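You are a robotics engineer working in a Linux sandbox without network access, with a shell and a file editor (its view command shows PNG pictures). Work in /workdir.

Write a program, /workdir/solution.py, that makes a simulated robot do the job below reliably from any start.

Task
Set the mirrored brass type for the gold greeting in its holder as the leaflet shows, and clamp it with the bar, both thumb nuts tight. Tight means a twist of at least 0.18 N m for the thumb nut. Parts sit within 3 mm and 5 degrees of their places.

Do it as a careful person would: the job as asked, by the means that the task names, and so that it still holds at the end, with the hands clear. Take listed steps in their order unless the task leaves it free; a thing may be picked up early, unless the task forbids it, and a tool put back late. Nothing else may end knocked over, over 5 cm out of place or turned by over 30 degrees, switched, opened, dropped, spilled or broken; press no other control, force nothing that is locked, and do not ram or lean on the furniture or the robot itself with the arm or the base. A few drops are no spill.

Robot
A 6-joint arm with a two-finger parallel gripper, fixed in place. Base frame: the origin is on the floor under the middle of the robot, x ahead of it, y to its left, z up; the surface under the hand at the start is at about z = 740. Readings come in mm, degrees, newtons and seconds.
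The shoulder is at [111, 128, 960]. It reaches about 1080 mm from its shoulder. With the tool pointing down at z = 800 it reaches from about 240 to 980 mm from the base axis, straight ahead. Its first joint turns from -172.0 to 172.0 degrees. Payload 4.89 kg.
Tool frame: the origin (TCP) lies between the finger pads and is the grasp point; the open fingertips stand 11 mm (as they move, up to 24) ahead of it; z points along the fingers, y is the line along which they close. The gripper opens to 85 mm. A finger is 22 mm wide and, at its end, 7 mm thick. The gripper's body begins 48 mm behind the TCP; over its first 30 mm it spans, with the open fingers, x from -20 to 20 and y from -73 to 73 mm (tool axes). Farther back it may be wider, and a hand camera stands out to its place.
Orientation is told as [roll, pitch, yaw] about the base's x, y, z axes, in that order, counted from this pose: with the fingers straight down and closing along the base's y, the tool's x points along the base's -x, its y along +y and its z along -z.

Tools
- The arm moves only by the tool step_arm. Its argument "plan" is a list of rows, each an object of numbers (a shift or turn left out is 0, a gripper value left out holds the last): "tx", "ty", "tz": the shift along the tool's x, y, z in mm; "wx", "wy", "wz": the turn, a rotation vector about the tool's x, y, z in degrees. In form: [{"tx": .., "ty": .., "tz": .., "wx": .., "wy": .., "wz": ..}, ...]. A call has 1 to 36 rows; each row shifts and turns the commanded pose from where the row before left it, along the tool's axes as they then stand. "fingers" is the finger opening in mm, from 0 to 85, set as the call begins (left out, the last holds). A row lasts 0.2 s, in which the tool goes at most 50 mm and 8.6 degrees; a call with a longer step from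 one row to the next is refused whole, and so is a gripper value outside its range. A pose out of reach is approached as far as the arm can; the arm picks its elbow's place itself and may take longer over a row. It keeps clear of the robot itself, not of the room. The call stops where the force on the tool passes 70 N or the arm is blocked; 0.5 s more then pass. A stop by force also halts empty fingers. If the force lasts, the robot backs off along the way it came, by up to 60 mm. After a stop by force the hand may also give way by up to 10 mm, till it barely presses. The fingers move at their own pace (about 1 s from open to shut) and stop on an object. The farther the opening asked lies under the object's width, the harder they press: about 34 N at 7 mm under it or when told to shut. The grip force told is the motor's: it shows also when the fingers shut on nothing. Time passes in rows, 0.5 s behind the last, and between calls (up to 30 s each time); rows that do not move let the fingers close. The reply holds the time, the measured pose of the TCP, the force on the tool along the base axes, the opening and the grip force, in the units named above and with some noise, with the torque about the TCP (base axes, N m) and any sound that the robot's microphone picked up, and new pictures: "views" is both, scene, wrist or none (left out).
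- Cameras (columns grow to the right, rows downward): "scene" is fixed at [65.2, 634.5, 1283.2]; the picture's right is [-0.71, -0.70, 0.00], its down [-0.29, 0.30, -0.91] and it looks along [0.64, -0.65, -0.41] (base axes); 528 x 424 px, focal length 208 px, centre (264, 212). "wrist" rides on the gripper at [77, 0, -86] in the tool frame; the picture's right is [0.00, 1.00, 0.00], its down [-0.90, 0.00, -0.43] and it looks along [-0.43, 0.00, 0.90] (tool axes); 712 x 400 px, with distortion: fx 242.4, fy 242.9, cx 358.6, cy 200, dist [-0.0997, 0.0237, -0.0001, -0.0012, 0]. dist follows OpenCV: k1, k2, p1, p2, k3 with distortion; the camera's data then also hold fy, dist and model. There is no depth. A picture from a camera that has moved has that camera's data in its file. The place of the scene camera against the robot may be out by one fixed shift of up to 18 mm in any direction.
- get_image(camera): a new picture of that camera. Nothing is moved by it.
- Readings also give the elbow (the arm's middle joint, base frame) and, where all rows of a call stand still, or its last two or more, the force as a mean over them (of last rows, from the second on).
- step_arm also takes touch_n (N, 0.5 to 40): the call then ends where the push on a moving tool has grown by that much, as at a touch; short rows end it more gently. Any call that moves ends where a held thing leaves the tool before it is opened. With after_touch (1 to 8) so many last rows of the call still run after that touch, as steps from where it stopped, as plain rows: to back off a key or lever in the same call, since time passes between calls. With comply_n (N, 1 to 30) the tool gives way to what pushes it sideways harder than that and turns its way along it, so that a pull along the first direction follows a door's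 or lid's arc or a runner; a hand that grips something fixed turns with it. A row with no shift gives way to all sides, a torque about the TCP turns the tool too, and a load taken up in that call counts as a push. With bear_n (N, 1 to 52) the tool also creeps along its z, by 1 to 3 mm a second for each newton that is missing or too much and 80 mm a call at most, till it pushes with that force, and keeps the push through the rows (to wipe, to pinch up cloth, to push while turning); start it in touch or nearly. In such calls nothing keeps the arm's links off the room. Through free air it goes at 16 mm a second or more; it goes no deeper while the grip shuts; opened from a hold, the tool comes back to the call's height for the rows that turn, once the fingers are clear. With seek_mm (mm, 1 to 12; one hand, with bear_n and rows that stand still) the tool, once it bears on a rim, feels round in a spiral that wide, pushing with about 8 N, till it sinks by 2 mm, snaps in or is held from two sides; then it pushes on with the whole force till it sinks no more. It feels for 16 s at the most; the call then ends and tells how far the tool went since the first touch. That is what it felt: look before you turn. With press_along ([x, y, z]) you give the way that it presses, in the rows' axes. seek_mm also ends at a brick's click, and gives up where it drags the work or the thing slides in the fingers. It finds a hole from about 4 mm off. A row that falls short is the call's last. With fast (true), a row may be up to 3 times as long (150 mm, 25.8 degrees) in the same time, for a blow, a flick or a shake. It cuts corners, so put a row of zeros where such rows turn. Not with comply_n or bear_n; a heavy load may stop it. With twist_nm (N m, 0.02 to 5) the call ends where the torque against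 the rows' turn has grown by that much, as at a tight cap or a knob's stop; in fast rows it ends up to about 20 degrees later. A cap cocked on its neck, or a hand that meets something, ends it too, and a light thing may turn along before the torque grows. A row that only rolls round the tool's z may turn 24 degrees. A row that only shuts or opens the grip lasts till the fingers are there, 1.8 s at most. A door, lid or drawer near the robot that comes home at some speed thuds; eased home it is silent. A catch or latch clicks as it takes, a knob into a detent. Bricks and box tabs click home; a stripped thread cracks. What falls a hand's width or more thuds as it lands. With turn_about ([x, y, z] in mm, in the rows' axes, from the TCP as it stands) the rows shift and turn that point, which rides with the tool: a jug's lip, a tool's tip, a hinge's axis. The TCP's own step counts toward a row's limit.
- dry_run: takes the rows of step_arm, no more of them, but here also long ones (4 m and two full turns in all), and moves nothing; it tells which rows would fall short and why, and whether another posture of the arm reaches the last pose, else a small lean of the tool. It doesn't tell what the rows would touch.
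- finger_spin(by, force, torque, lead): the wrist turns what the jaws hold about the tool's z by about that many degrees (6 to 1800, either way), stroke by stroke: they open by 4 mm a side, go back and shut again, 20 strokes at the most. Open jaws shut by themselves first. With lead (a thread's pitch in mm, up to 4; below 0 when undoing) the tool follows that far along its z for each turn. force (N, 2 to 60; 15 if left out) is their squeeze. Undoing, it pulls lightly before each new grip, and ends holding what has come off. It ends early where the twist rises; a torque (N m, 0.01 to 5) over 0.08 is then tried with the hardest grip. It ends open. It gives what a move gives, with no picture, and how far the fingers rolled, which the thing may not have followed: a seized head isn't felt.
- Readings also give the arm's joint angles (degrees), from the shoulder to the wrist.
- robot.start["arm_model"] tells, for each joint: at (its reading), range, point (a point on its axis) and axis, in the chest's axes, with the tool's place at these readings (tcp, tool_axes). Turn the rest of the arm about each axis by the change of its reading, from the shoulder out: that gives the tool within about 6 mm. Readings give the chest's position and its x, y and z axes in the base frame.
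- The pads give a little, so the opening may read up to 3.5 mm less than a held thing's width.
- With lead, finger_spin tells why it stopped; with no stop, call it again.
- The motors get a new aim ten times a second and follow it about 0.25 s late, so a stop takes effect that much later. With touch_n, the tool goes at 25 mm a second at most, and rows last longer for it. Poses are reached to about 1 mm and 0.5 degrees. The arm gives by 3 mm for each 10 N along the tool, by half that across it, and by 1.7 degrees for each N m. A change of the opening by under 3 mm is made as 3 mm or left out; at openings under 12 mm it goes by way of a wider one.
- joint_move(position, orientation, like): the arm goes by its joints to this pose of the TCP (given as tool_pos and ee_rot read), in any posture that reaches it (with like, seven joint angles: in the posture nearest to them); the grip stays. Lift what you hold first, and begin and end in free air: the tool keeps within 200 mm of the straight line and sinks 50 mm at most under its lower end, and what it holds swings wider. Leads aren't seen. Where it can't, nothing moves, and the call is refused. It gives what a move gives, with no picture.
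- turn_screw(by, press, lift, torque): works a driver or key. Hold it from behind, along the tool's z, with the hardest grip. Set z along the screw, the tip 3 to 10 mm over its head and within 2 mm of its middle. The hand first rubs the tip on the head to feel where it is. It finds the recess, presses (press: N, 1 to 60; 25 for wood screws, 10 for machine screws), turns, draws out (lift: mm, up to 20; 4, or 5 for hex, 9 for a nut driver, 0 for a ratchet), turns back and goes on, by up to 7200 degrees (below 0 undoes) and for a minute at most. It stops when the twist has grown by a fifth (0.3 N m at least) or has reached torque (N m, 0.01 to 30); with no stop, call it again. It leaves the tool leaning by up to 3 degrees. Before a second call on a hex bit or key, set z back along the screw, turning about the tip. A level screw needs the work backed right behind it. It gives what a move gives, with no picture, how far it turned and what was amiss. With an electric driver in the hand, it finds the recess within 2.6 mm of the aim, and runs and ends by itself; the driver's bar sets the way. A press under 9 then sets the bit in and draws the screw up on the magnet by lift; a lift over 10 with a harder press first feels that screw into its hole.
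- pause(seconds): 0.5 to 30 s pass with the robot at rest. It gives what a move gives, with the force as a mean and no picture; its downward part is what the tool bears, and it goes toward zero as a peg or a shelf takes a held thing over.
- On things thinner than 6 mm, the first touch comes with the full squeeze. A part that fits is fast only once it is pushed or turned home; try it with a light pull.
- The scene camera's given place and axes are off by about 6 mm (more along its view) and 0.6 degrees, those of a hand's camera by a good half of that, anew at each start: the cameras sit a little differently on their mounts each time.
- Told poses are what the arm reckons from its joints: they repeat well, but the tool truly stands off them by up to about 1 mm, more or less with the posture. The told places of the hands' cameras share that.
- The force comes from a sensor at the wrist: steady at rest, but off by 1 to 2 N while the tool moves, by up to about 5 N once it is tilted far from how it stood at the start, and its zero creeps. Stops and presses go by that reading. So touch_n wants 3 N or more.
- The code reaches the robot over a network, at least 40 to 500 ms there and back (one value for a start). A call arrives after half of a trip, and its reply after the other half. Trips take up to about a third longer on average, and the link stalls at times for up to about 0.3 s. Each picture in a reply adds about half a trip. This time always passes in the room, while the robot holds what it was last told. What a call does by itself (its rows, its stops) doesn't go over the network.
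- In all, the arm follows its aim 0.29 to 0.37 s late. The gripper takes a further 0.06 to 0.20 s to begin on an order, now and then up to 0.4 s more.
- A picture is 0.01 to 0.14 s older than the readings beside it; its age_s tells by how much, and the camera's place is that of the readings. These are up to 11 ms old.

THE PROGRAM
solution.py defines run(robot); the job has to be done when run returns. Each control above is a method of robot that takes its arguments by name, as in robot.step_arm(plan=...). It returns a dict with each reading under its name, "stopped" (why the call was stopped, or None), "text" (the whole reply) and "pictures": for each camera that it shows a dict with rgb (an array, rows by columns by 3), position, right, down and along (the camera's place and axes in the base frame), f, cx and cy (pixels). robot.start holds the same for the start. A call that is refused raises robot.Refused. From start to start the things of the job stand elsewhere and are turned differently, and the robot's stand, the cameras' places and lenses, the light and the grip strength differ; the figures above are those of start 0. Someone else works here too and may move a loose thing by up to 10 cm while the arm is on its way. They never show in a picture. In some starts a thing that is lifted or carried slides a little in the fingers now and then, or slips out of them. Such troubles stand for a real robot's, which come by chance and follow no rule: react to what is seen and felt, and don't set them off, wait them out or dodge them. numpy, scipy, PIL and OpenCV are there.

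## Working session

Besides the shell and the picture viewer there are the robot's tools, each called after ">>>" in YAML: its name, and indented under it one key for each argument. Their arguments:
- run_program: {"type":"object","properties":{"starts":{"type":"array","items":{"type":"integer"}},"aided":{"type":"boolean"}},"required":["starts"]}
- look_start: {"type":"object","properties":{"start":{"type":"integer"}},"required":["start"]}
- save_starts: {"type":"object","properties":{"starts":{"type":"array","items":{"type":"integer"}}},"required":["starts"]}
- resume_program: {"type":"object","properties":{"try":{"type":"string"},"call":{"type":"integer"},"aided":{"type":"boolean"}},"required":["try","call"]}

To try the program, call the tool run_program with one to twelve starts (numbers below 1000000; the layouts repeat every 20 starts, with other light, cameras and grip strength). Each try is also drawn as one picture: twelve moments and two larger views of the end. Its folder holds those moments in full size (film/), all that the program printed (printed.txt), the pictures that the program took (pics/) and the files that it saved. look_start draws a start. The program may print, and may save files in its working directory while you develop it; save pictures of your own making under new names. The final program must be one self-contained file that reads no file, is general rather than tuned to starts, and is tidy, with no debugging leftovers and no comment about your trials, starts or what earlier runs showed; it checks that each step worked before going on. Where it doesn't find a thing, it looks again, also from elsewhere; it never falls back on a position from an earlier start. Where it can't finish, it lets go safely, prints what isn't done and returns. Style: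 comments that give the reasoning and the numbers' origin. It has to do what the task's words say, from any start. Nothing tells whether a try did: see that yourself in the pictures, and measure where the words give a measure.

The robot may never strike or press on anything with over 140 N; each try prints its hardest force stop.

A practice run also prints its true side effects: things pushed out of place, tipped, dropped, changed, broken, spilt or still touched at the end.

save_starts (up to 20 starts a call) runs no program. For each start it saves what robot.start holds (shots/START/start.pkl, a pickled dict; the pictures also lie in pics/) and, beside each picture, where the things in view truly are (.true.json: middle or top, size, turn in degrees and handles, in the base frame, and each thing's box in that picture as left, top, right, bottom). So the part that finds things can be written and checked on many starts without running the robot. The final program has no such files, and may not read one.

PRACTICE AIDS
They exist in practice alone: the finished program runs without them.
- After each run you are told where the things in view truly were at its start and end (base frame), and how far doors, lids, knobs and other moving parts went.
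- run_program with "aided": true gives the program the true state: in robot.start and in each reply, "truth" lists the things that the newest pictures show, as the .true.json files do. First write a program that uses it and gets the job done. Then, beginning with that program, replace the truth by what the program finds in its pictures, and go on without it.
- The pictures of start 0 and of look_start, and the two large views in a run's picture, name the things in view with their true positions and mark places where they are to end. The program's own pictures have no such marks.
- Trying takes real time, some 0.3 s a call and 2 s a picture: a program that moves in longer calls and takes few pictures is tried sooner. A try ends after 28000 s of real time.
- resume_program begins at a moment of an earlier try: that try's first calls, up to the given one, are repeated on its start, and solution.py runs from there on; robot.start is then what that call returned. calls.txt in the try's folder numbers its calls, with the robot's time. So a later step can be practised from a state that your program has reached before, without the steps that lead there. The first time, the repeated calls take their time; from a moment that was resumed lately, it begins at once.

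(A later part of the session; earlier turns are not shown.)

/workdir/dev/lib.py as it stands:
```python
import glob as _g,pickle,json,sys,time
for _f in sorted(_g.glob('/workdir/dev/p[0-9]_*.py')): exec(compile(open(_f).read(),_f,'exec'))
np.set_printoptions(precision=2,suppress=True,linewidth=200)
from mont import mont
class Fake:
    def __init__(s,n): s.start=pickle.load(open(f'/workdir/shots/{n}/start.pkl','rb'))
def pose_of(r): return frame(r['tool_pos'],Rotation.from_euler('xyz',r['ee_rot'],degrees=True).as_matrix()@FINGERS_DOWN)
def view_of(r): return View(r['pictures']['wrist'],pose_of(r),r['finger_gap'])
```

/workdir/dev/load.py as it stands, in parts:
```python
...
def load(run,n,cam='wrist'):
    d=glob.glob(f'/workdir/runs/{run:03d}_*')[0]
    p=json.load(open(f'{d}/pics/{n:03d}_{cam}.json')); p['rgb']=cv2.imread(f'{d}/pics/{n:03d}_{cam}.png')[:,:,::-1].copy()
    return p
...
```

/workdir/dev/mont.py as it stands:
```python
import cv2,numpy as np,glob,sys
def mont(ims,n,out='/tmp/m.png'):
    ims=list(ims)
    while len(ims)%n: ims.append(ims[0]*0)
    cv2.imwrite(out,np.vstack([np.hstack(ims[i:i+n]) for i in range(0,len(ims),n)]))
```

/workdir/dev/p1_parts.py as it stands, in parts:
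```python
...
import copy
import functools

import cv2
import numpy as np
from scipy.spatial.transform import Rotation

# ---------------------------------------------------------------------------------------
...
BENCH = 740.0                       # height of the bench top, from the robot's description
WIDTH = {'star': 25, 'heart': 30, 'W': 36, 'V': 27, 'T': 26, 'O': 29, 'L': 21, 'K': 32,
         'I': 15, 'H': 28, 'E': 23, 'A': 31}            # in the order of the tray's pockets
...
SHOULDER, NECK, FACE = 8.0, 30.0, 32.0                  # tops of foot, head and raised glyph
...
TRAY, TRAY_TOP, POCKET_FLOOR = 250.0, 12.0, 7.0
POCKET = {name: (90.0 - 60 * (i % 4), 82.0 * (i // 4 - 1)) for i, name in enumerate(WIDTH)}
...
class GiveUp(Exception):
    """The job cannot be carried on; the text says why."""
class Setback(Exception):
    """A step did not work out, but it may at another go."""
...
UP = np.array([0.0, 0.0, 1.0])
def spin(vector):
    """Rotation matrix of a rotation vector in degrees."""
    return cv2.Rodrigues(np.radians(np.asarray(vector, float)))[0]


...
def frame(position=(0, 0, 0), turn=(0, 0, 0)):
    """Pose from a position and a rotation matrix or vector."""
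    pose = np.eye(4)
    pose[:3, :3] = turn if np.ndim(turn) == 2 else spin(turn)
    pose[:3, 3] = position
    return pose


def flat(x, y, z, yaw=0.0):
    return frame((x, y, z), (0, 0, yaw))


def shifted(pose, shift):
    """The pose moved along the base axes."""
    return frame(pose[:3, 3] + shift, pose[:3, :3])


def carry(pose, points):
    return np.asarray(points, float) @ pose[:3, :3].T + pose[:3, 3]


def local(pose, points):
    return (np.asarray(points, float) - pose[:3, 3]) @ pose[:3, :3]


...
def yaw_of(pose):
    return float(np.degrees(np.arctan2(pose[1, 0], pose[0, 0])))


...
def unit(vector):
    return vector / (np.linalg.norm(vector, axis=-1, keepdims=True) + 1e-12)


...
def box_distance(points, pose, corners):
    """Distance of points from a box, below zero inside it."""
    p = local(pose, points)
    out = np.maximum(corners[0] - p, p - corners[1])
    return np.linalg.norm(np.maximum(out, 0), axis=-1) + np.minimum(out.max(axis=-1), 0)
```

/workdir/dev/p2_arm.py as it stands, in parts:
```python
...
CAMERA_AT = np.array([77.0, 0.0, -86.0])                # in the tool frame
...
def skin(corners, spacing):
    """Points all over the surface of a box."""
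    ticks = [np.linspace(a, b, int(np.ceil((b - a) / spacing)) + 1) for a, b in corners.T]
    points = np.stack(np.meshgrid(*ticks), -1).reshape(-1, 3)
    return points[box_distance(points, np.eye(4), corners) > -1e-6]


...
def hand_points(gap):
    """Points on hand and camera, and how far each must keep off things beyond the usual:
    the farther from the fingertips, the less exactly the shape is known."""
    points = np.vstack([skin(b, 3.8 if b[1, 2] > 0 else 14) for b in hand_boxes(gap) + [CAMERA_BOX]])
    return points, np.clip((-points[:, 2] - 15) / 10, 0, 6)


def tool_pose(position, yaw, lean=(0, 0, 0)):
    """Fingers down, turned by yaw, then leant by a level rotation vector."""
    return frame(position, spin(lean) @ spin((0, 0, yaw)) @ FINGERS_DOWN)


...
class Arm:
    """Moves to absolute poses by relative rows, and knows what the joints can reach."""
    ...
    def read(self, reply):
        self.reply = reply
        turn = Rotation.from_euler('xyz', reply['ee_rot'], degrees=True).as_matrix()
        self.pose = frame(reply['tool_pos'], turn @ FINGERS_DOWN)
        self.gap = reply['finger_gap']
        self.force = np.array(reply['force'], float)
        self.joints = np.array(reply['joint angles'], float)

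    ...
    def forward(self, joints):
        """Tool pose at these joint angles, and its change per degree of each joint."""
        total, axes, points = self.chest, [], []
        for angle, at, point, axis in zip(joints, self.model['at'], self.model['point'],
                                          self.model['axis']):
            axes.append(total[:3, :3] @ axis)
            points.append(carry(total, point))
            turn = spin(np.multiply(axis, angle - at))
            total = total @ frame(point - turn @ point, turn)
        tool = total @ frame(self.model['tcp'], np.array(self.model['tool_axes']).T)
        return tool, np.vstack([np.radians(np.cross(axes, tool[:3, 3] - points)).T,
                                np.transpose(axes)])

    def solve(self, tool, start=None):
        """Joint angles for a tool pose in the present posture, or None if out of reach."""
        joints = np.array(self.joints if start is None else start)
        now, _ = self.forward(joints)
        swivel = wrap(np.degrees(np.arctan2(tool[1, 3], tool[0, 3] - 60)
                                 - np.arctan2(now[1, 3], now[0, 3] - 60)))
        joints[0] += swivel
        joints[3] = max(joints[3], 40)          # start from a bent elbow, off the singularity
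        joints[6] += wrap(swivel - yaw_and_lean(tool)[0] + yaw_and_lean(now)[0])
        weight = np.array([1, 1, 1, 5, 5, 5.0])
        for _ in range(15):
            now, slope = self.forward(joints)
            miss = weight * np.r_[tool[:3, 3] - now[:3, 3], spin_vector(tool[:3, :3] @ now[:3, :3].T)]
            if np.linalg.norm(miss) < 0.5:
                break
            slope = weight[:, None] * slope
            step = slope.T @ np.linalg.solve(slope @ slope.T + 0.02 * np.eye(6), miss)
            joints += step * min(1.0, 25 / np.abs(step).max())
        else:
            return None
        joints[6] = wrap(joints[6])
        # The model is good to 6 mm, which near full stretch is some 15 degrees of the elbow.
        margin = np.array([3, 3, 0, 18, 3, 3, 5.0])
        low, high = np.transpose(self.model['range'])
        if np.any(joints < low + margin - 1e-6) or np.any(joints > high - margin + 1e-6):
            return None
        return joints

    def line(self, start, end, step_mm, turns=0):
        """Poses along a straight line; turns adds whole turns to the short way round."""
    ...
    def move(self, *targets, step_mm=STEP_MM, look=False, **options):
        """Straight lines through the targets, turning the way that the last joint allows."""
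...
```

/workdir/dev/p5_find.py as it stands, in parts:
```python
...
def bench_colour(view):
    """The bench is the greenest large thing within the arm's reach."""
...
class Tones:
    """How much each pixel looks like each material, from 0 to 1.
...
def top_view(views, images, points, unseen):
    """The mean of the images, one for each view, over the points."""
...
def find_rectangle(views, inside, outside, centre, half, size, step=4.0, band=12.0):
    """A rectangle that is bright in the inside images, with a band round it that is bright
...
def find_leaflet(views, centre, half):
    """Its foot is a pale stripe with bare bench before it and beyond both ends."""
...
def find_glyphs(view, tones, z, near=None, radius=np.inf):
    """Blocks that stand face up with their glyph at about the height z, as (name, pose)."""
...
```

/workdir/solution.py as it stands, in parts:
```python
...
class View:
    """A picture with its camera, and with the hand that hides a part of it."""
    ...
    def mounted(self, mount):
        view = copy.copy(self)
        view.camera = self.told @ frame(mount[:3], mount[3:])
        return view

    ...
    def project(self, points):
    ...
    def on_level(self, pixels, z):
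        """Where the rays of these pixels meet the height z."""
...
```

View /tmp/m.png

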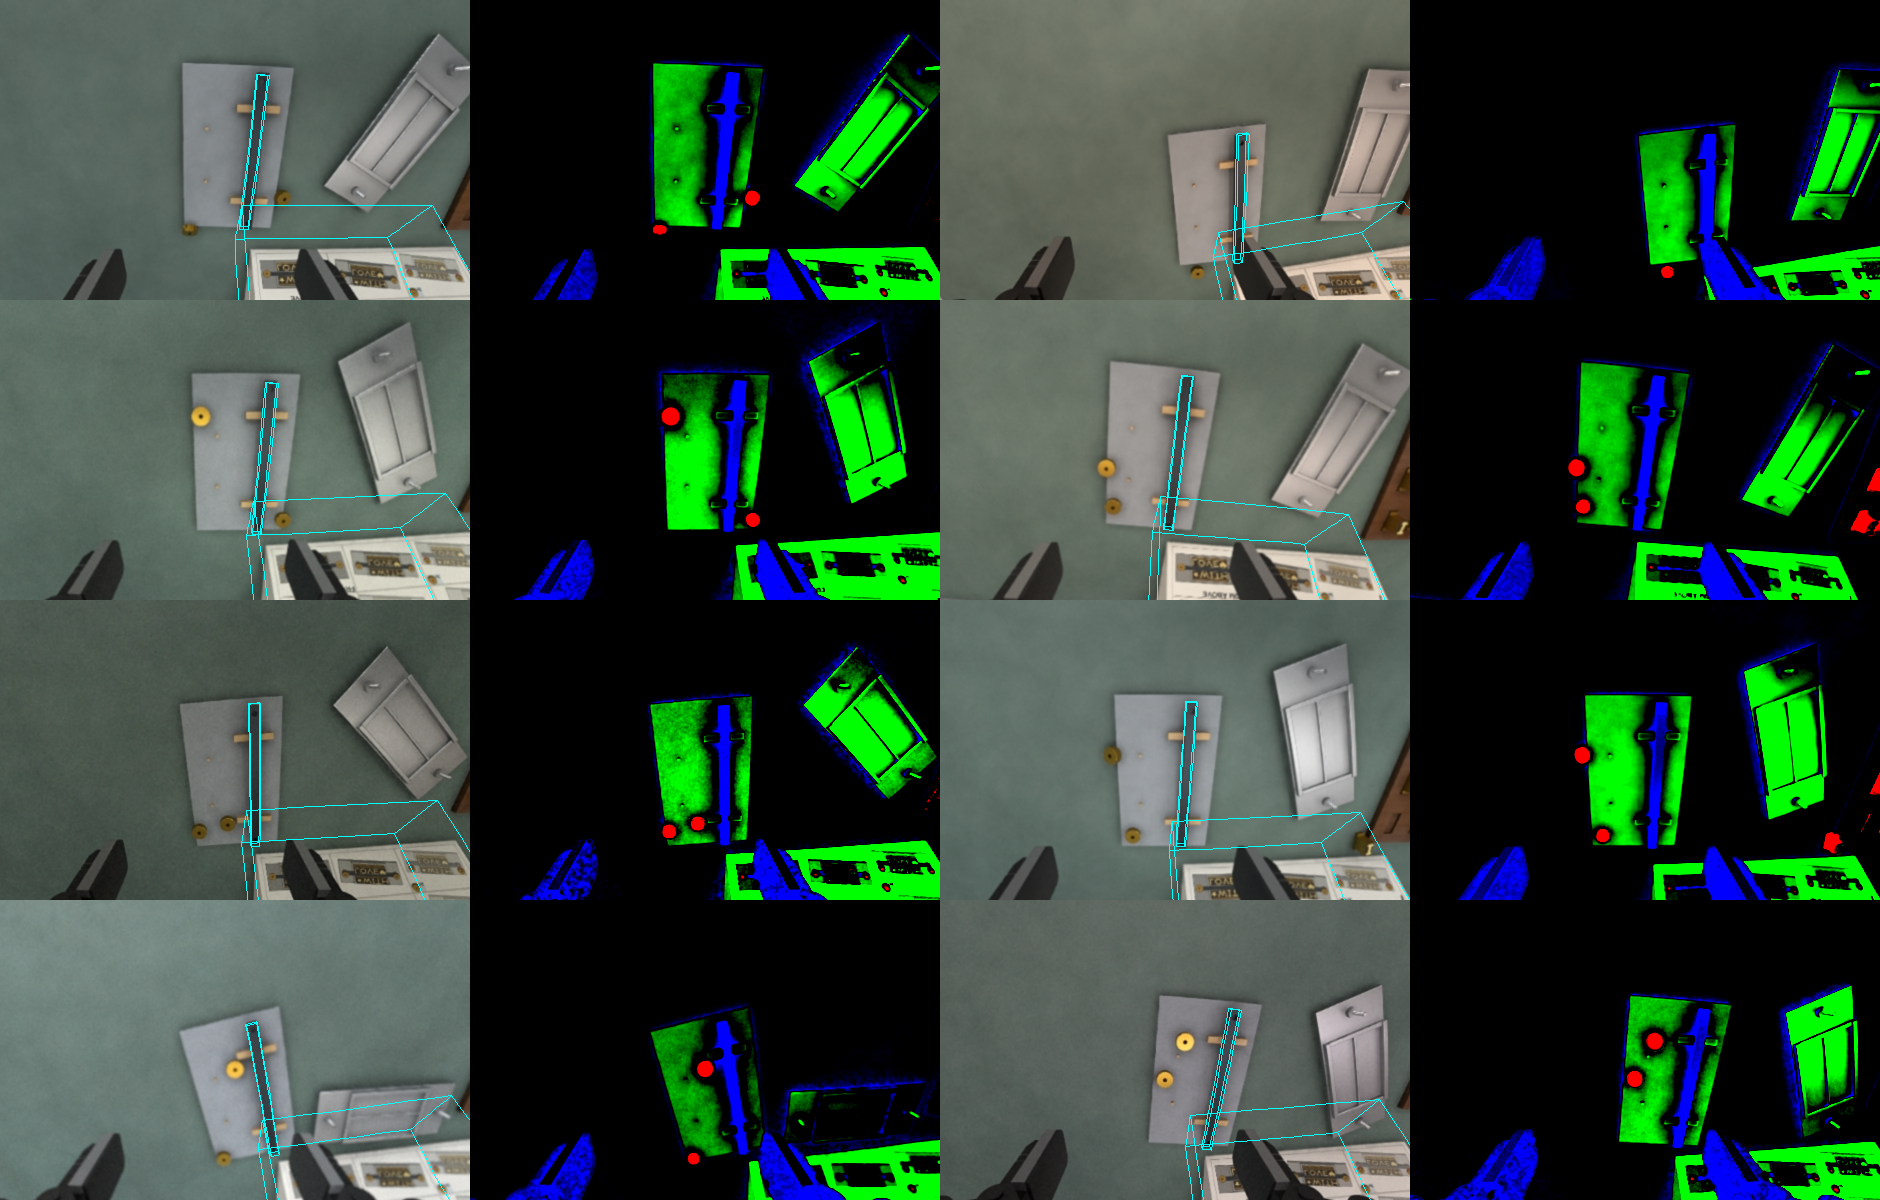

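```bash
cd /workdir/dev; python3 - <<'E'
from lib import *
st=Fake(7).start; m=st['arm_model']
for k in m: print(k, np.array(m[k]).round(1).tolist() if k!='note' else m[k])
a=Arm(Fake(7)); 
for p in m['point']: print(local(a.pose,carry(a.chest,p)))
for s in range(20):
    T=json.load(open(f'../shots/{s}/pics/000_scene.true.json'))['things']+json.load(open(f'../shots/{s}/pics/000_wrist.true.json'))['things']
    D={t['name']:t for t in T}
    print(s,Fake(s).start['chest position'],{k[:6]:(round(np.hypot(*D[k]['centre'][:2])),round(np.degrees(np.arctan2(*D[k]['centre'][1::-1])))) for k in('letter o block','type holder','clamp bar','leaflet') if k in D}, sorted(set(k for k in D if 'block' not in k)-{'type holder','clamp bar','leaflet','thumb nut','type board','clamp board'}))
E
```

```text
at [-43.8, -17.8, 0.0, 113.7, 96.0, 90.0, -43.6]
range [[-170.0, 170.0], [-95.0, 112.0], [0.0, 0.0], [2.0, 164.0], [-66.0, 273.0], [-170.0, 170.0], [-175.0, 175.0]]
point [[60.0, 0.0, 0.0], [155.5, 99.7, 0.0], [155.5, 99.7, 0.0], [-29.2, 95.1, 404.6], [252.4, -174.6, 364.5], [340.3, -82.9, 364.5], [412.6, -152.2, 264.6]]
axis [[0.0, 0.0, 1.0], [0.7, 0.7, 0.0], [0.0, 0.0, 0.0], [0.7, 0.7, 0.0], [-0.7, -0.7, 0.0], [-0.7, 0.7, -0.0], [0.0, -0.0, -1.0]]Traceback (most recent call last):
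  File "<stdin>", line 3, in <module>
numpy._core._exceptions._UFuncOutputCastingError: Cannot cast ufunc 'multiply' output from dtype('float64') to dtype('bool') with casting rule 'same_kind'
```

```bash
cd /workdir/dev; python3 - <<'E'
from lib import *
st=Fake(7).start; m=st['arm_model']
print({k:type(m[k]) for k in m})
a=Arm(Fake(7)); 
for p in m['point']: print(local(a.pose,carry(a.chest,p)))
for s in range(20):
    T=json.load(open(f'../shots/{s}/pics/000_scene.true.json'))['things']+json.load(open(f'../shots/{s}/pics/000_wrist.true.json'))['things']
    D={t['name']:t for t in T}
    print(s,Fake(s).start['chest position'],{k[:6]:(round(np.hypot(*D[k]['centre'][:2])),round(np.degrees(np.arctan2(*D[k]['centre'][1::-1])))) for k in('letter o block','type holder','clamp bar','leaflet') if k in D}, sorted(set(k for k in D if 'block' not in k)-{'type holder','clamp bar','leaflet','thumb nut','type board','clamp board'}))
E
```

```text
{'at': <class 'list'>, 'range': <class 'list'>, 'point': <class 'list'>, 'axis': <class 'list'>, 'slides': <class 'list'>, 'tcp': <class 'list'>, 'tool_axes': <class 'list'>}
[353.07 151.92 122.24]
[257.78 251.83 122.06]
[257.78 251.83 122.06]
[ 442.47  246.12 -282.53]
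[ 160.29  -22.9  -241.96]
[  72.59   68.99 -242.12]
[   0.14    0.02 -142.1 ]
0 [-0.2, 0.0, 960.0] {'letter': (668, 36), 'type h': (709, 15), 'clamp ': (875, 3)} []
1 [-0.1, -0.1, 960.0] {'letter': (643, 33), 'type h': (693, 16), 'clamp ': (864, 4)} []
2 [0.0, -0.0, 960.0] {'letter': (730, 47), 'type h': (749, 24), 'clamp ': (891, 14)} []
3 [-0.1, 0.0, 959.9] {'letter': (700, 40), 'type h': (716, 22), 'clamp ': (891, 9)} []
4 [0.0, -0.1, 960.1] {'letter': (685, 46), 'type h': (691, 25), 'clamp ': (864, 11)} []
5 [-0.1, -0.0, 960.1] {'letter': (762, 41), 'type h': (763, 21), 'clamp ': (918, 11)} []
6 [-0.1, -0.0, 960.1] {'letter': (593, 0), 'type h': (735, -22), 'clamp ': (781, -39)} []
7 [0.0, -0.1, 960.2] {'letter': (572, -6), 'type h': (675, -25), 'clamp ': (813, -40)} []
8 [-0.1, 0.1, 959.9] {'letter': (629, 76), 'type h': (691, 53), 'clamp ': (875, 45)} []
9 [0.1, 0.0, 959.8] {'letter': (740, 49), 'type h': (752, 26), 'clamp ': (869, 15)} []
10 [0.0, 0.2, 960.1] {'letter': (605, 86), 'type h': (695, 63), 'clamp ': (799, 50)} []
11 [-0.1, 0.1, 959.9] {'letter': (598, -7), 'type h': (678, -24), 'clamp ': (797, -41)} []
12 [0.1, 0.0, 960.3] {'letter': (624, -14), 'type h': (701, -38), 'clamp ': (865, -46)} []
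13 [-0.1, 0.0, 960.0] {'letter': (698, 48), 'type h': (682, 27), 'clamp ': (824, 14)} []
14 [-0.0, 0.0, 960.0] {'letter': (591, -7), 'type h': (627, -27), 'clamp ': (843, -42)} []
15 [-0.1, 0.0, 960.0] {'letter': (618, 4), 'type h': (621, -21), 'clamp ': (759, -35)} []
16 [0.0, 0.2, 960.0] {'letter': (745, 38), 'type h': (797, 22), 'clamp ': (954, 8)} ['garment tub', 'orange t-shirt']
17 [-0.0, 0.0, 960.0] {'letter': (693, 45), 'type h': (751, 25), 'clamp ': (849, 12)} []
18 [-0.1, -0.0, 959.9] {'letter': (591, -4), 'type h': (669, -27), 'clamp ': (799, -40)} []
19 [0.1, -0.0, 960.0] {'letter': (720, 52), 'type h': (739, 15), 'clamp ': (912, 7)} []
```

```bash
cd /workdir/dev; python3 - <<'E'
s=open('p2_arm.py').read()
s=s.replace('''"""Tool pose at these joint angles, and its change per degree of each joint."""''','''"""Tool pose at these joint angles, its change per degree of each, and the joints' places."""''')
s=s.replace('''        return tool, np.vstack([np.radians(np.cross(axes, tool[:3, 3] - points)).T,
                                np.transpose(axes)])
''','''        slope = np.vstack([np.radians(np.cross(axes, tool[:3, 3] - points)).T, np.transpose(axes)])
        return tool, slope, np.array(points)
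''')
s=s.replace("now, _ = self.forward(joints)","now = self.forward(joints)[0]").replace("now, slope = self.forward(joints)","now, slope, _ = self.forward(joints)")
open('p2_arm.py','w').write(s)
s=open('p1_parts.py').read()
s=s.replace('''def carry(pose''','''def raised(pose, height):
    return shifted(pose, UP * height)


def carry(pose''')
s=s.replace("import numpy as np\n","import numpy as np\nfrom scipy.optimize import least_squares\n").replace("import functools\n","import functools\nimport itertools\n")
open('p1_parts.py','w').write(s)
E
cat > p6_scene.py <<'E'
# ---------------------------------------------------------------------------------------
# The bench as it is known, and moving about over it
# ---------------------------------------------------------------------------------------
CRUISE = BENCH + 60                 # clears all that lies about: a block on the tray is 52 high


class Scene:
    """Where the things are believed to be, and the room that they leave to the arm."""

    def __init__(self, robot):
        self.arm = Arm(robot)
        self.poses = {}
        self.held = None            # the name of the thing in the fingers
        self.in_hand = None         # its pose in the tool frame

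    def solids(self, *but):
        return [solid for name, pose in self.poses.items() if name not in but
                for solid in SHAPES[name].solids(pose)]

    def ground(self, point):
        """Height of the board or the bench under a point."""
        for name in ('tray', 'rest board', 'holder'):
            corners = SHAPES[name].boxes[0]
            if name in self.poses and np.all(np.abs(local(self.poses[name], point)[:2]) < corners[1, :2]):
                return BENCH + corners[1, 2]
        return BENCH

    def distance(self, points, *but, extra=0.0):
        """How near the points come to the bench or to a thing, up to 20 mm."""
        room = min(20.0, np.min(points[:, 2] - BENCH - extra))
        middle = points.mean(axis=0)
        spread = np.linalg.norm(points - middle, axis=1).max() + np.max(extra)
        for pose, corners in self.solids(*but):
            if box_distance(middle, pose, corners) < spread + room:
                room = min(room, np.min(box_distance(points, pose, corners) - extra))
        return float(room)

    def room(self, tool, gap, *but):
        """The clearance of hand, camera and wrist at this pose; far below 0 if out of reach."""
        joints = self.arm.solve(tool)
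        if joints is None:
            return -1000.0
        points, extra = hand_points(round(gap))
        wrist = self.arm.forward(joints)[2][4:]             # its joints are 130 mm thick
        return min(self.distance(carry(tool, points), *but, extra=extra),
                   self.distance(wrist, *but, extra=75.0))

    def lowest(self, tool, gap):
        """Height of the lowest point of the hand and of what it holds."""
        points = [hand_points(round(gap))[0]]
        if self.held:
            points += [carry(self.in_hand, skin(b, 300)) for b in SHAPES[self.held].boxes]
        return carry(tool, np.vstack(points))[:, 2].min()

    def aloft(self, tool, gap):
        """The pose raised to where all that the arm carries is at cruising height."""
        return raised(tool, max(0.0, CRUISE - self.lowest(tool, gap)))

    def go(self, *targets, **options):
        """A move that is not meant to touch anything."""
        stopped = self.arm.move(*targets, **options)
        if stopped:
            raise Setback(stopped)

    def travel(self, target, gap=None, **options):
        """Go to a pose in free air: straight if that way is clear, else in an arch."""
        arm = self.arm
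        if gap is not None:
            options['fingers'] = float(gap)
        gap = max(arm.gap, gap or 0)
        start = self.aloft(arm.aim, gap)
        ways = [[start, target]]
        for rise in (30, 80, 150):
            top = max(start[2, 3], target[2, 3]) + rise
            ways.append([raised(start, rise), raised(target, rise), target])
            middle = arm.line(start, target, 10)
            middle = middle[len(middle) // 2]
            inward = -unit(middle[:3, 3] * (1, 1, 0)) * rise
            ways.append([start, shifted(middle, inward + UP * (top - middle[2, 3])), target])

        def tightest(way):
            poses = [p for a, b in zip(way, way[1:]) for p in arm.line(a, b, 40)]
            return min(min(self.room(p, gap), self.lowest(p, gap) - CRUISE + 15) for p in poses)

        enough = min(8.0, self.room(start, gap), self.room(target, gap)) - 1
        way = next((w for w in ways if tightest(w) >= enough), None) or max(ways, key=tightest)
        self.go(*way[int(way[0][2, 3] < arm.aim[2, 3] + 1):], **options)

    def viewpoint(self, point, distance, turn=0.0, lean=0.0):
        """A pose from which the point lies mid-picture, above the fingers.

        At turn 0 the camera is on the robot's side of the hand; lean tips the fingers away
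        from the robot. Both are changed as little as reach and room allow."""
        outward = unit(point * (1, 1, 0))
        bearing = np.degrees(np.arctan2(outward[1], outward[0]))
        sight = CAMERA_AT + distance * spin((0, -18, 0)) @ UP
        changes = itertools.product((0, 15, -15, 30, -30, 50, -50, 80, -80), (0, 8, 16, 24, 32, 40, 50))
        for more_turn, more_lean in sorted(changes, key=lambda c: abs(c[0]) + 2 * c[1]):
            tool = tool_pose(point, bearing + turn + more_turn, np.cross(outward, UP) * (lean + more_lean))
            tool = self.aloft(tool @ frame(-sight), 85)
            if self.room(tool, 85) >= 15:
                return tool
        return None


E
cat > p7_scout.py <<'E'
# ---------------------------------------------------------------------------------------
# Looking for things
# ---------------------------------------------------------------------------------------
FAR, NEAR = 400.0, 200.0            # camera distances for an overview and for a close look


class Scout(Scene):
    """Finds the things with the wrist camera."""

    def __init__(self, robot):
        super().__init__(robot)
        self.first_pictures = robot.start['pictures']
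        self.bench = None           # its colour in the wrist camera

    def snap(self):
        view = self.arm.view()
        view.tones = Tones(view, bench_colour(view) if self.bench is None else self.bench)
        return view

    def look(self, point, distance, turn=0.0, lean=0.0):
        """Views of the point: one, or none if there is no place to see it from."""
        tool = self.viewpoint(np.asarray(point, float), distance, turn, lean)
        if tool is None:
            return []
        self.travel(tool, look=True)
        return [self.snap()]

    def overviews(self, *first):
        """Overviews of the points given, then of more and more of the bench round the first."""
        grid = [carry(flat(0, 0, BENCH, bearing), (radius, 0, 0))
                for radius in (480, 780) for bearing in range(-60, 121, 20)]
        grid.sort(key=lambda p: np.linalg.norm(p - first[0]))
        for point in [*first, *grid[:10]]:
            yield from self.look(point, FAR)

    # -- the survey at the start ----------------------------------------------------------

    def find_tray(self, *first):
        """The tray's pose follows from the glyphs that stand in their pockets."""
        for view in self.overviews(*first):
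            glyphs = find_glyphs(view, view.tones, BENCH + POCKET_FLOOR + FACE)
            pockets = np.array([(*POCKET[name], 0) for name in glyphs]).reshape(-1, 3)
            places = np.array([pose[:3, 3] for pose in glyphs.values()]).reshape(-1, 3) * (1, 1, 0)
            best = []
            for name, pose in glyphs.items():
                tray = flat(*pose[:2, 3], 0, yaw_of(pose)) @ flat(*-np.array(POCKET[name]), 0)
                agree = np.flatnonzero(np.linalg.norm(carry(tray, pockets) - places, axis=1) < 14)
                best = max(best, agree, key=len)
            if len(best) >= 5:
                a, b = (p[best] - p[best].mean(axis=0) for p in (pockets, places))
                tray = flat(0, 0, BENCH, np.degrees(np.arctan2(np.cross(a, b)[:, 2].sum(), np.sum(a * b))))
                self.poses['tray'] = shifted(tray, (places[best] - carry(tray, pockets[best])).mean(axis=0) * (1, 1, 0))
                self.bench = bench_colour(view)
                self.note_blocks(view, glyphs)
                return view
        raise GiveUp('the tray of type was not found')

    def calibrate(self):
        """Find how the camera sits on the hand: it is off its told place by up to 7 mm.

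        Only the right mount makes the glyphs in the tray stand still, at their known height,
        while the hand turns and leans over them. True if one was found that does."""
        centre = carry(self.poses['tray'], (0, 0, POCKET_FLOOR + FACE))
        names = [n for n in WIDTH if n in self.poses and self.in_pocket(self.poses[n]) is not None]
        sightings = []
        for turn, lean in ((0, 22), (-95, 0), (-45, -15), (45, -15), (95, 0)):
            for view in self.look(centre, 270, turn, lean):
                glyphs = find_glyphs(view, view.tones, centre[2])
                seen = [n for n in names if n in glyphs]
                pixels = [view.project(carry(glyphs[n], UP * FACE)) for n in seen]
                if seen:
                    sightings.append((view, [names.index(n) for n in seen], np.array(pixels)))
        if len(sightings) < 4:
            return False
        places = np.array([self.poses[n][:2, 3] for n in names])

        def misses(x):
            faces = np.c_[places + x[7:].reshape(-1, 2), np.full(len(names), centre[2] + x[6])]
            pixels = [(view.mounted(x[:6]).project(faces[which]) - seen).ravel() for view, which, seen in sightings]
            # In pixels, against 0.3 px of scatter: 6 mm and 1 degree of mount, 0.5 mm of height.
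            return np.r_[np.concatenate(pixels), 0.3 * x / np.r_[[6] * 3, [1] * 3, 0.5, [20] * places.size]]

        x = least_squares(misses, np.zeros(7 + places.size), loss='soft_l1', f_scale=0.4).x
        self.arm.mount = x[:6]
        return np.percentile(np.abs(misses(x)[:-len(x)]), 85) < 0.8

    def survey(self):
        views = [self.arm.view(), View(self.first_pictures['scene'])]
        tones = [Tones(view, bench_colour(view)) for view in views]
        guess, _ = find_rectangle(views, [t.brown for t in tones], [t.bench for t in tones],
                                  (350, 150, BENCH + TRAY_TOP), 800, (TRAY, TRAY), 8, 24)
        self.find_tray(guess[:3, 3])
        for _ in range(3):
            calibrated = self.calibrate()
            views = [self.find_tray(self.poses['tray'][:3, 3])]
            if calibrated:
                break
        else:
            raise GiveUp('the camera could not be calibrated')
        # Type is set from the tray toward its +x side, so the rest is first looked for there.
        tray = self.poses['tray']
        places = self.overviews(carry(tray, (300, 0, 0)), carry(tray, (600, 0, 0)))
        for view in places:
            views.append(view)
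            if len(views) >= 3 and self.find_boards(views):
                break
        else:
            raise GiveUp('the holder or the board with the bar was not found')
        leaflet, score = find_leaflet(views, self.poses['holder'][:3, 3], 550)
        if score > 0.35:
            self.poses['leaflet'] = leaflet
        self.note_loose_parts(views)

    def find_boards(self, views, names=('holder', 'rest board')):
        """The two grey plates, told apart by their size. True if those named were found."""
        found = {}
        for name in names:
            length, width, thick = SHAPES[name].boxes[0][1] * (2, 2, 1)
            centre = np.mean([v.tool[:3, 3] for v in views], axis=0) * (1, 1, 0) + UP * (BENCH + thick)
            pose, score = find_rectangle(views, [v.tones.grey for v in views], [v.tones.bench for v in views],
                                         centre, 250 + 90 * len(views), (length, width))
            pose, share = fit(SHAPES[name], raised(pose, -thick), views, (8, 8, 0, 0, 0, 4), (7, 5, 3, 2, 1.5))
            if score < 0.45 or share < 0.3:
                return False
            found[name] = pose
        if 'rest board' in found:
            def wood(pose):
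                points = carry(pose, [[(x, y, 19) for x in (-52, -8) for y in (-70, 70)]])
                return top_view(views, [v.tones.brown for v in views], points, 0.0).mean()

            found['rest board'] = max((found['rest board'] @ flat(0, 0, 0, a) for a in (0, 180)), key=wood)
        self.poses.update(found)
        return True

    # -- loose parts ----------------------------------------------------------------------

    def in_pocket(self, pose):
        """The middle of the pocket in which a block at this pose stands, or None."""
        for place in POCKET.values():
            if np.linalg.norm(local(self.poses['tray'], pose[:3, 3])[:2] - place) < 8:
                return place
        return None

    def stood(self, name, pose, view):
        """A block's pose as one view gives it, set down along the line of sight."""
        pixel = view.project(carry(pose, UP * FACE))
        z = BENCH + POCKET_FLOOR
        for _ in range(2):
            pose = flat(*view.on_level(pixel, z + FACE)[:2], z, yaw_of(pose))
            z = BENCH + POCKET_FLOOR if self.in_pocket(pose) else self.ground(pose[:3, 3])
        return flat(*view.on_level(pixel, z + FACE)[:2], z, yaw_of(pose))

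    def note_blocks(self, view, glyphs):
        for name, pose in glyphs.items():
            self.poses[name] = self.stood(name, pose, view)

    def note_loose_parts(self, views):
        pass


E
cat > dbg.py <<'E'


# ---- DEV ONLY ----
import pickle as _pk, time as _tm
np.set_printoptions(precision=2, suppress=True, linewidth=200)
class _Rec:
    def __init__(s, robot):
        s.r = robot; s.start = robot.start; s.Refused = robot.Refused; s.log = [('start', {}, s._lite(robot.start))]
    def _lite(s, r):
        r = dict(r)
        if r.get('pictures'):
            r['pictures'] = {k: dict(p, rgb=cv2.imencode('.png', np.asarray(p['rgb']))[1]) for k, p in r['pictures'].items()}
        return r
    def __getattr__(s, n):
        f = getattr(s.r, n)
        def g(**k):
            r = f(**k); s.log.append((n, k, s._lite(r))); return r
        return g
_run = run
_lines = []
def D(*a):
    _lines.append(f'[{len(_R.log)-1 if "_R" in globals() else 0}] ' + ' '.join(f'{x:.2f}' if isinstance(x, float) else str(x) for x in a))
def run(robot):
    global _R
    _R = _Rec(robot)
    try: _run(_R)
    finally:
        _pk.dump(_R.log, open('rec.pkl', 'wb')); open('log.txt', 'w').write('\n'.join(_lines) + '\n')
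E
cat > rp.py <<'E'
# replay helpers
from lib import *
import glob
def rundir(run,start=None):
    return sorted(glob.glob(f'/workdir/runs/{run:03d}_start{"*" if start is None else start}'))[0]
def record(run,start=None):
    log=pickle.load(open(rundir(run,start)+'/rec.pkl','rb'))
    for n,k,r in log:
        for p in (r.get('pictures') or {}).values(): p['rgb']=cv2.imdecode(p['rgb'],1)
    return log
class End(BaseException): pass
class Replay:
    class Refused(Exception): pass
    def __init__(s,log,stop=None): s.log=log; s.start=log[0][2]; s.i=0; s.stop=stop or len(log)-1
    def __getattr__(s,n):
        def g(**k):
            if s.i>=s.stop: raise End()
            s.i+=1; assert s.log[s.i][0]==n,(s.i,n,s.log[s.i][0]); return s.log[s.i][2]
        return g
E
cat > mk.sh <<'E'
#!/bin/bash
# mk.sh [extra files...] : builds solution.py
cd /workdir/dev; cat p[0-9]_*.py "$@" > ../solution.py; python3 -m py_compile ../solution.py && wc -l ../solution.py
E
chmod +x mk.sh
cat > ex8.py <<'E'
def run(robot):
    s=Scout(robot); t0=_tm.time()
    s.survey()
    print('mount',s.arm.mount,'t',s.arm.reply['t'],round(_tm.time()-t0))
    for k in ('tray','holder','rest board','leaflet','O','star'):
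        if k in s.poses: print(k,s.poses[k][:3,3],round(yaw_of(s.poses[k]),1))
    print(set(WIDTH)-set(s.poses))
E
./mk.sh ex8.py dbg.py
```

```text
1089 ../solution.py
```

>>> run_program:
  starts: [6,5]
  aided: true

```text
start 6: the program ran to its end; ended at 31 s after 9 calls; force stops 0; side effects: none; picture: runs/010_start6/film.png
truly, at the start (base frame, mm): type holder middle [683.0, -271.0, 760.0], turned 86.0 degrees; brass star block middle [504.0, -48.0, 763.0], turned -98.0 degrees; letter w block middle [521.0, 71.0, 763.0], turned -98.0 degrees; letter i block middle [666.0, -72.0, 763.0], turned -98.0 degrees; letter t block middle [585.0, -60.0, 763.0], turned -98.0 degrees; letter h block middle [674.0, -12.0, 763.0], turned -98.0 degrees; letter l block middle [602.0, 59.0, 763.0], turned -98.0 degrees; letter o block middle [593.0, -1.0, 763.0], turned -98.0 degrees; letter v block middle [530.0, 130.0, 763.0], turned -98.0 degrees; letter e block middle [683.0, 47.0, 763.0], turned -98.0 degrees; brass heart block middle [512.0, 11.0, 763.0], turned -98.0 degrees; clamp bar middle [610.0, -488.0, 764.0], turned 6.0 degrees; thumb nut middle [732.0, -566.0, 755.0], turned 136.0 degrees; letter k block middle [611.0, 118.0, 763.0], turned -98.0 degrees; type board middle [598.0, 29.0, 746.0], turned -98.0 degrees; letter a block middle [692.0, 106.0, 763.0], turned -98.0 degrees
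truly, at the end (base frame, mm): type holder middle [683.0, -271.0, 760.0], turned 86.0 degrees; brass star block middle [504.0, -48.0, 763.0], turned -98.0 degrees; letter w block middle [521.0, 71.0, 763.0], turned -98.0 degrees; letter i block middle [666.0, -72.0, 763.0], turned -98.0 degrees; letter t block middle [585.0, -60.0, 763.0], turned -98.0 degrees; letter h block middle [674.0, -12.0, 763.0], turned -98.0 degrees; letter l block middle [602.0, 59.0, 763.0], turned -98.0 degrees; letter o block middle [593.0, -1.0, 763.0], turned -98.0 degrees; letter v block middle [530.0, 130.0, 763.0], turned -98.0 degrees; letter e block middle [683.0, 47.0, 763.0], turned -98.0 degrees; brass heart block middle [512.0, 11.0, 763.0], turned -98.0 degrees; clamp bar middle [610.0, -488.0, 764.0], turned 6.0 degrees; thumb nut middle [563.0, -530.0, 755.0], turned -161.0 degrees; thumb nut middle [732.0, -566.0, 755.0], turned 136.0 degrees; clamp board middle [613.0, -518.0, 749.0], turned -84.0 degrees
mount [ 0.88 -5.33 -1.68 -0.59  0.46 -0.07] t 31.1 43
tray [598.26  28.64 740.  ] -98.3
holder [ 682.8  -272.44  740.  ] 86.5
rest board [ 612.68 -517.59  740.  ] -83.7
leaflet [ 772.8  -254.44  740.  ] -90.0
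O [593.94  -0.74 747.  ] 80.0
star [505.25 -47.83 747.  ] -170.8
set()

start 5: the program ran to its end; ended at 36 s after 10 calls; force stops 0; side effects: none; picture: runs/010_start5/film.png
truly, at the start (base frame, mm): type holder middle [712.0, 275.0, 760.0], turned 67.0 degrees; brass star block middle [561.0, 398.0, 763.0], turned -45.0 degrees; letter w block middle [476.0, 483.0, 763.0], turned -45.0 degrees; letter i block middle [740.0, 511.0, 756.0], turned -32.0 degrees; letter t block middle [619.0, 456.0, 763.0], turned -45.0 degrees; letter h block middle [634.0, 556.0, 763.0], turned -45.0 degrees; letter l block middle [534.0, 541.0, 763.0], turned -45.0 degrees; letter o block middle [576.0, 499.0, 763.0], turned -45.0 degrees; letter v block middle [433.0, 525.0, 763.0], turned -45.0 degrees; letter e block middle [592.0, 599.0, 763.0], turned -45.0 degrees; brass heart block middle [518.0, 441.0, 763.0], turned -45.0 degrees; clamp bar middle [902.0, 173.0, 764.0], turned 45.0 degrees; thumb nut middle [1030.0, 183.0, 755.0], turned -151.0 degrees; thumb nut middle [951.0, 66.0, 752.0], turned -165.0 degrees
truly, at the end (base frame, mm): type holder middle [712.0, 275.0, 760.0], turned 67.0 degrees; brass star block middle [561.0, 398.0, 763.0], turned -45.0 degrees; letter w block middle [476.0, 483.0, 763.0], turned -45.0 degrees; letter i block middle [740.0, 511.0, 756.0], turned -32.0 degrees; letter t block middle [619.0, 456.0, 763.0], turned -45.0 degrees; letter h block middle [634.0, 556.0, 763.0], turned -45.0 degrees; letter l block middle [534.0, 541.0, 763.0], turned -45.0 degrees; letter o block middle [576.0, 499.0, 763.0], turned -45.0 degrees; letter v block middle [433.0, 525.0, 763.0], turned -45.0 degrees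; letter e block middle [592.0, 599.0, 763.0], turned -45.0 degrees; brass heart block middle [518.0, 441.0, 763.0], turned -45.0 degrees; clamp bar middle [902.0, 173.0, 764.0], turned 45.0 degrees; thumb nut middle [1030.0, 183.0, 755.0], turned -151.0 degrees; thumb nut middle [951.0, 66.0, 752.0], turned -165.0 degrees; clamp board middle [923.0, 152.0, 749.0], turned -45.0 degrees; leaflet middle [931.0, 516.0, 873.0], turned -44.0 degrees
mount [ 0.23 -1.65 -2.85 -0.49  0.18 -0.35] t 36.1 62
tray [553.83 519.86 740.  ] -44.7
holder [711.83 274.73 740.  ] 67.6
rest board [923.26 151.24 740.  ] -44.7
leaflet [867.83 448.73 740.  ] -42.5
O [576.05 498.91 747.  ] 135.0
star [560.98 397.09 747.  ] -45.1
set()
```

```bash
cd /workdir/dev; cat > t3.py <<'E'
from rp import *
import cProfile,pstats
log=record(10,6); s=Scout(Replay(log))
cProfile.run('s.survey()','/tmp/prof'); pstats.Stats('/tmp/prof').sort_stats('cumtime').print_stats(22)
print(s.arm.mount)
mont([r['pictures']['wrist']['rgb'][:,:,::-1] for n,k,r in log[1:] if r.get('pictures')],3)
E
python3 t3.py | cut -c1-150 | tail -32; grep -n "class Cam" -A28 base.py
```

```text
         1298587 function calls (1298084 primitive calls) in 13.347 seconds

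   Ordered by: cumulative time
   List reduced from 440 to 22 due to restriction <22>

   ncalls  tottime  percall  cumtime  percall filename:lineno(function)
        1    0.000    0.000   13.347   13.347 {built-in method builtins.exec}
        1    0.000    0.000   13.347   13.347 <string>:1(<module>)
        1    0.002    0.002   13.345   13.345 /workdir/dev/p7_scout.py:87(survey)
        4    0.112    0.028    8.706    2.176 /workdir/dev/p5_find.py:69(find_pattern)
      874    4.624    0.005    4.624    0.005 {filter2D}
        3    0.000    0.000    4.602    1.534 /workdir/dev/p5_find.py:95(find_rectangle)
        1    0.000    0.000    4.189    4.189 /workdir/dev/p7_scout.py:114(find_boards)
        1    0.001    0.001    4.105    4.105 /workdir/dev/p5_find.py:107(find_leaflet)
      688    1.129    0.002    3.811    0.006 /workdir/dev/p3_view.py:46(sees)
       12    0.072    0.006    3.715    0.310 /workdir/dev/p5_find.py:58(top_view)
        7    0.066    0.009    2.967    0.424 /workdir/dev/p5_find.py:148(find_glyphs)
        1    0.001    0.001    2.227    2.227 /workdir/dev/p7_scout.py:58(calibrate)
    39370    2.227    0.000    2.227    0.000 {method 'reduce' of 'numpy.ufunc' objects}
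        2    0.001    0.000    1.948    0.974 /workdir/dev/p7_scout.py:38(find_tray)
      144    0.088    0.001    1.653    0.011 /workdir/dev/p4_fit.py:179(fit)
    12263    0.013    0.000    1.048    0.000 {method 'max' of 'numpy.ndarray' objects}
        9    0.000    0.000    1.028    0.114 /workdir/dev/p7_scout.py:20(look)
     6643    0.007    0.000    0.995    0.000 {method 'min' of 'numpy.ndarray' objects}
     8346    0.596    0.000    0.980    0.000 /workdir/dev/p3_view.py:26(project)
      456    0.154    0.000    0.854    0.002 /workdir/dev/p4_fit.py:143(find_edges)


[ 0.88 -5.33 -1.68 -0.59  0.46 -0.07]
6:class Cam:
7-    def __init__(s,p):
8-        s.rgb=p.get('rgb'); s.o=np.array(p['position'],float)
9-        M=np.array([p['right'],p['down'],p['along']],float)
10-        u,_,vt=np.linalg.svd(M); s.M=u@vt
11-        s.K=np.array([[p['f'],0,p['cx']],[0,p.get('fy',p['f']),p['cy']],[0,0,1.]])
12-        s.d=np.array(p.get('dist',[0,0,0,0,0]),float)
13-    def proj(s,P):
14-        q=(np.asarray(P,float)-s.o)@s.M.T
15-        x,y=q[...,0]/q[...,2],q[...,1]/q[...,2]
16-        k1,k2,p1,p2,k3=s.d; r=x*x+y*y; g=1+r*(k1+r*(k2+r*k3))
17-        xd=x*g+2*p1*x*y+p2*(r+2*x*x); yd=y*g+p1*(r+2*y*y)+2*p2*x*y
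18-        return np.stack([s.K[0,0]*xd+s.K[0,2],s.K[1,1]*yd+s.K[1,2]],-1)
19-    def ray(s,uv):
20-        uv=np.asarray(uv,float)
21-        n=cv2.undistortPointsIter(uv.reshape(-1,1,2),s.K,s.d,None,None,(3,30,1e-6)).reshape(-1,2)
22-        return (np.c_[n,np.ones(len(n))]@s.M).reshape(uv.shape[:-1]+(3,))
23-    def onz(s,uv,z):
24-        r=s.ray(uv); return s.o+r*((z-s.o[2])/r[...,2])[...,None]
25-class Arm:
26-    def __init__(s,robot):
27-        s.r=robot; s.take(robot.start)
28-    def take(s,rep):
29-        s.rep=rep; s.p=np.array(rep['tool_pos'],float); s.R=rot_of(rep['ee_rot']); return rep
30-    def rows(s,p,R,p0=None,Ra=None,step=45,astep=8):
31-        p0=s.p if p0 is None else p0; Ra=s.R if Ra is None else Ra
32-        rv=Rot.from_matrix(Ra.T@R).as_rotvec(degrees=True)
33-        n=int(max(1,np.ceil(np.linalg.norm(p-p0)/step),np.ceil(np.linalg.norm(rv)/astep)))
34-        out=[];Rc=Ra
```

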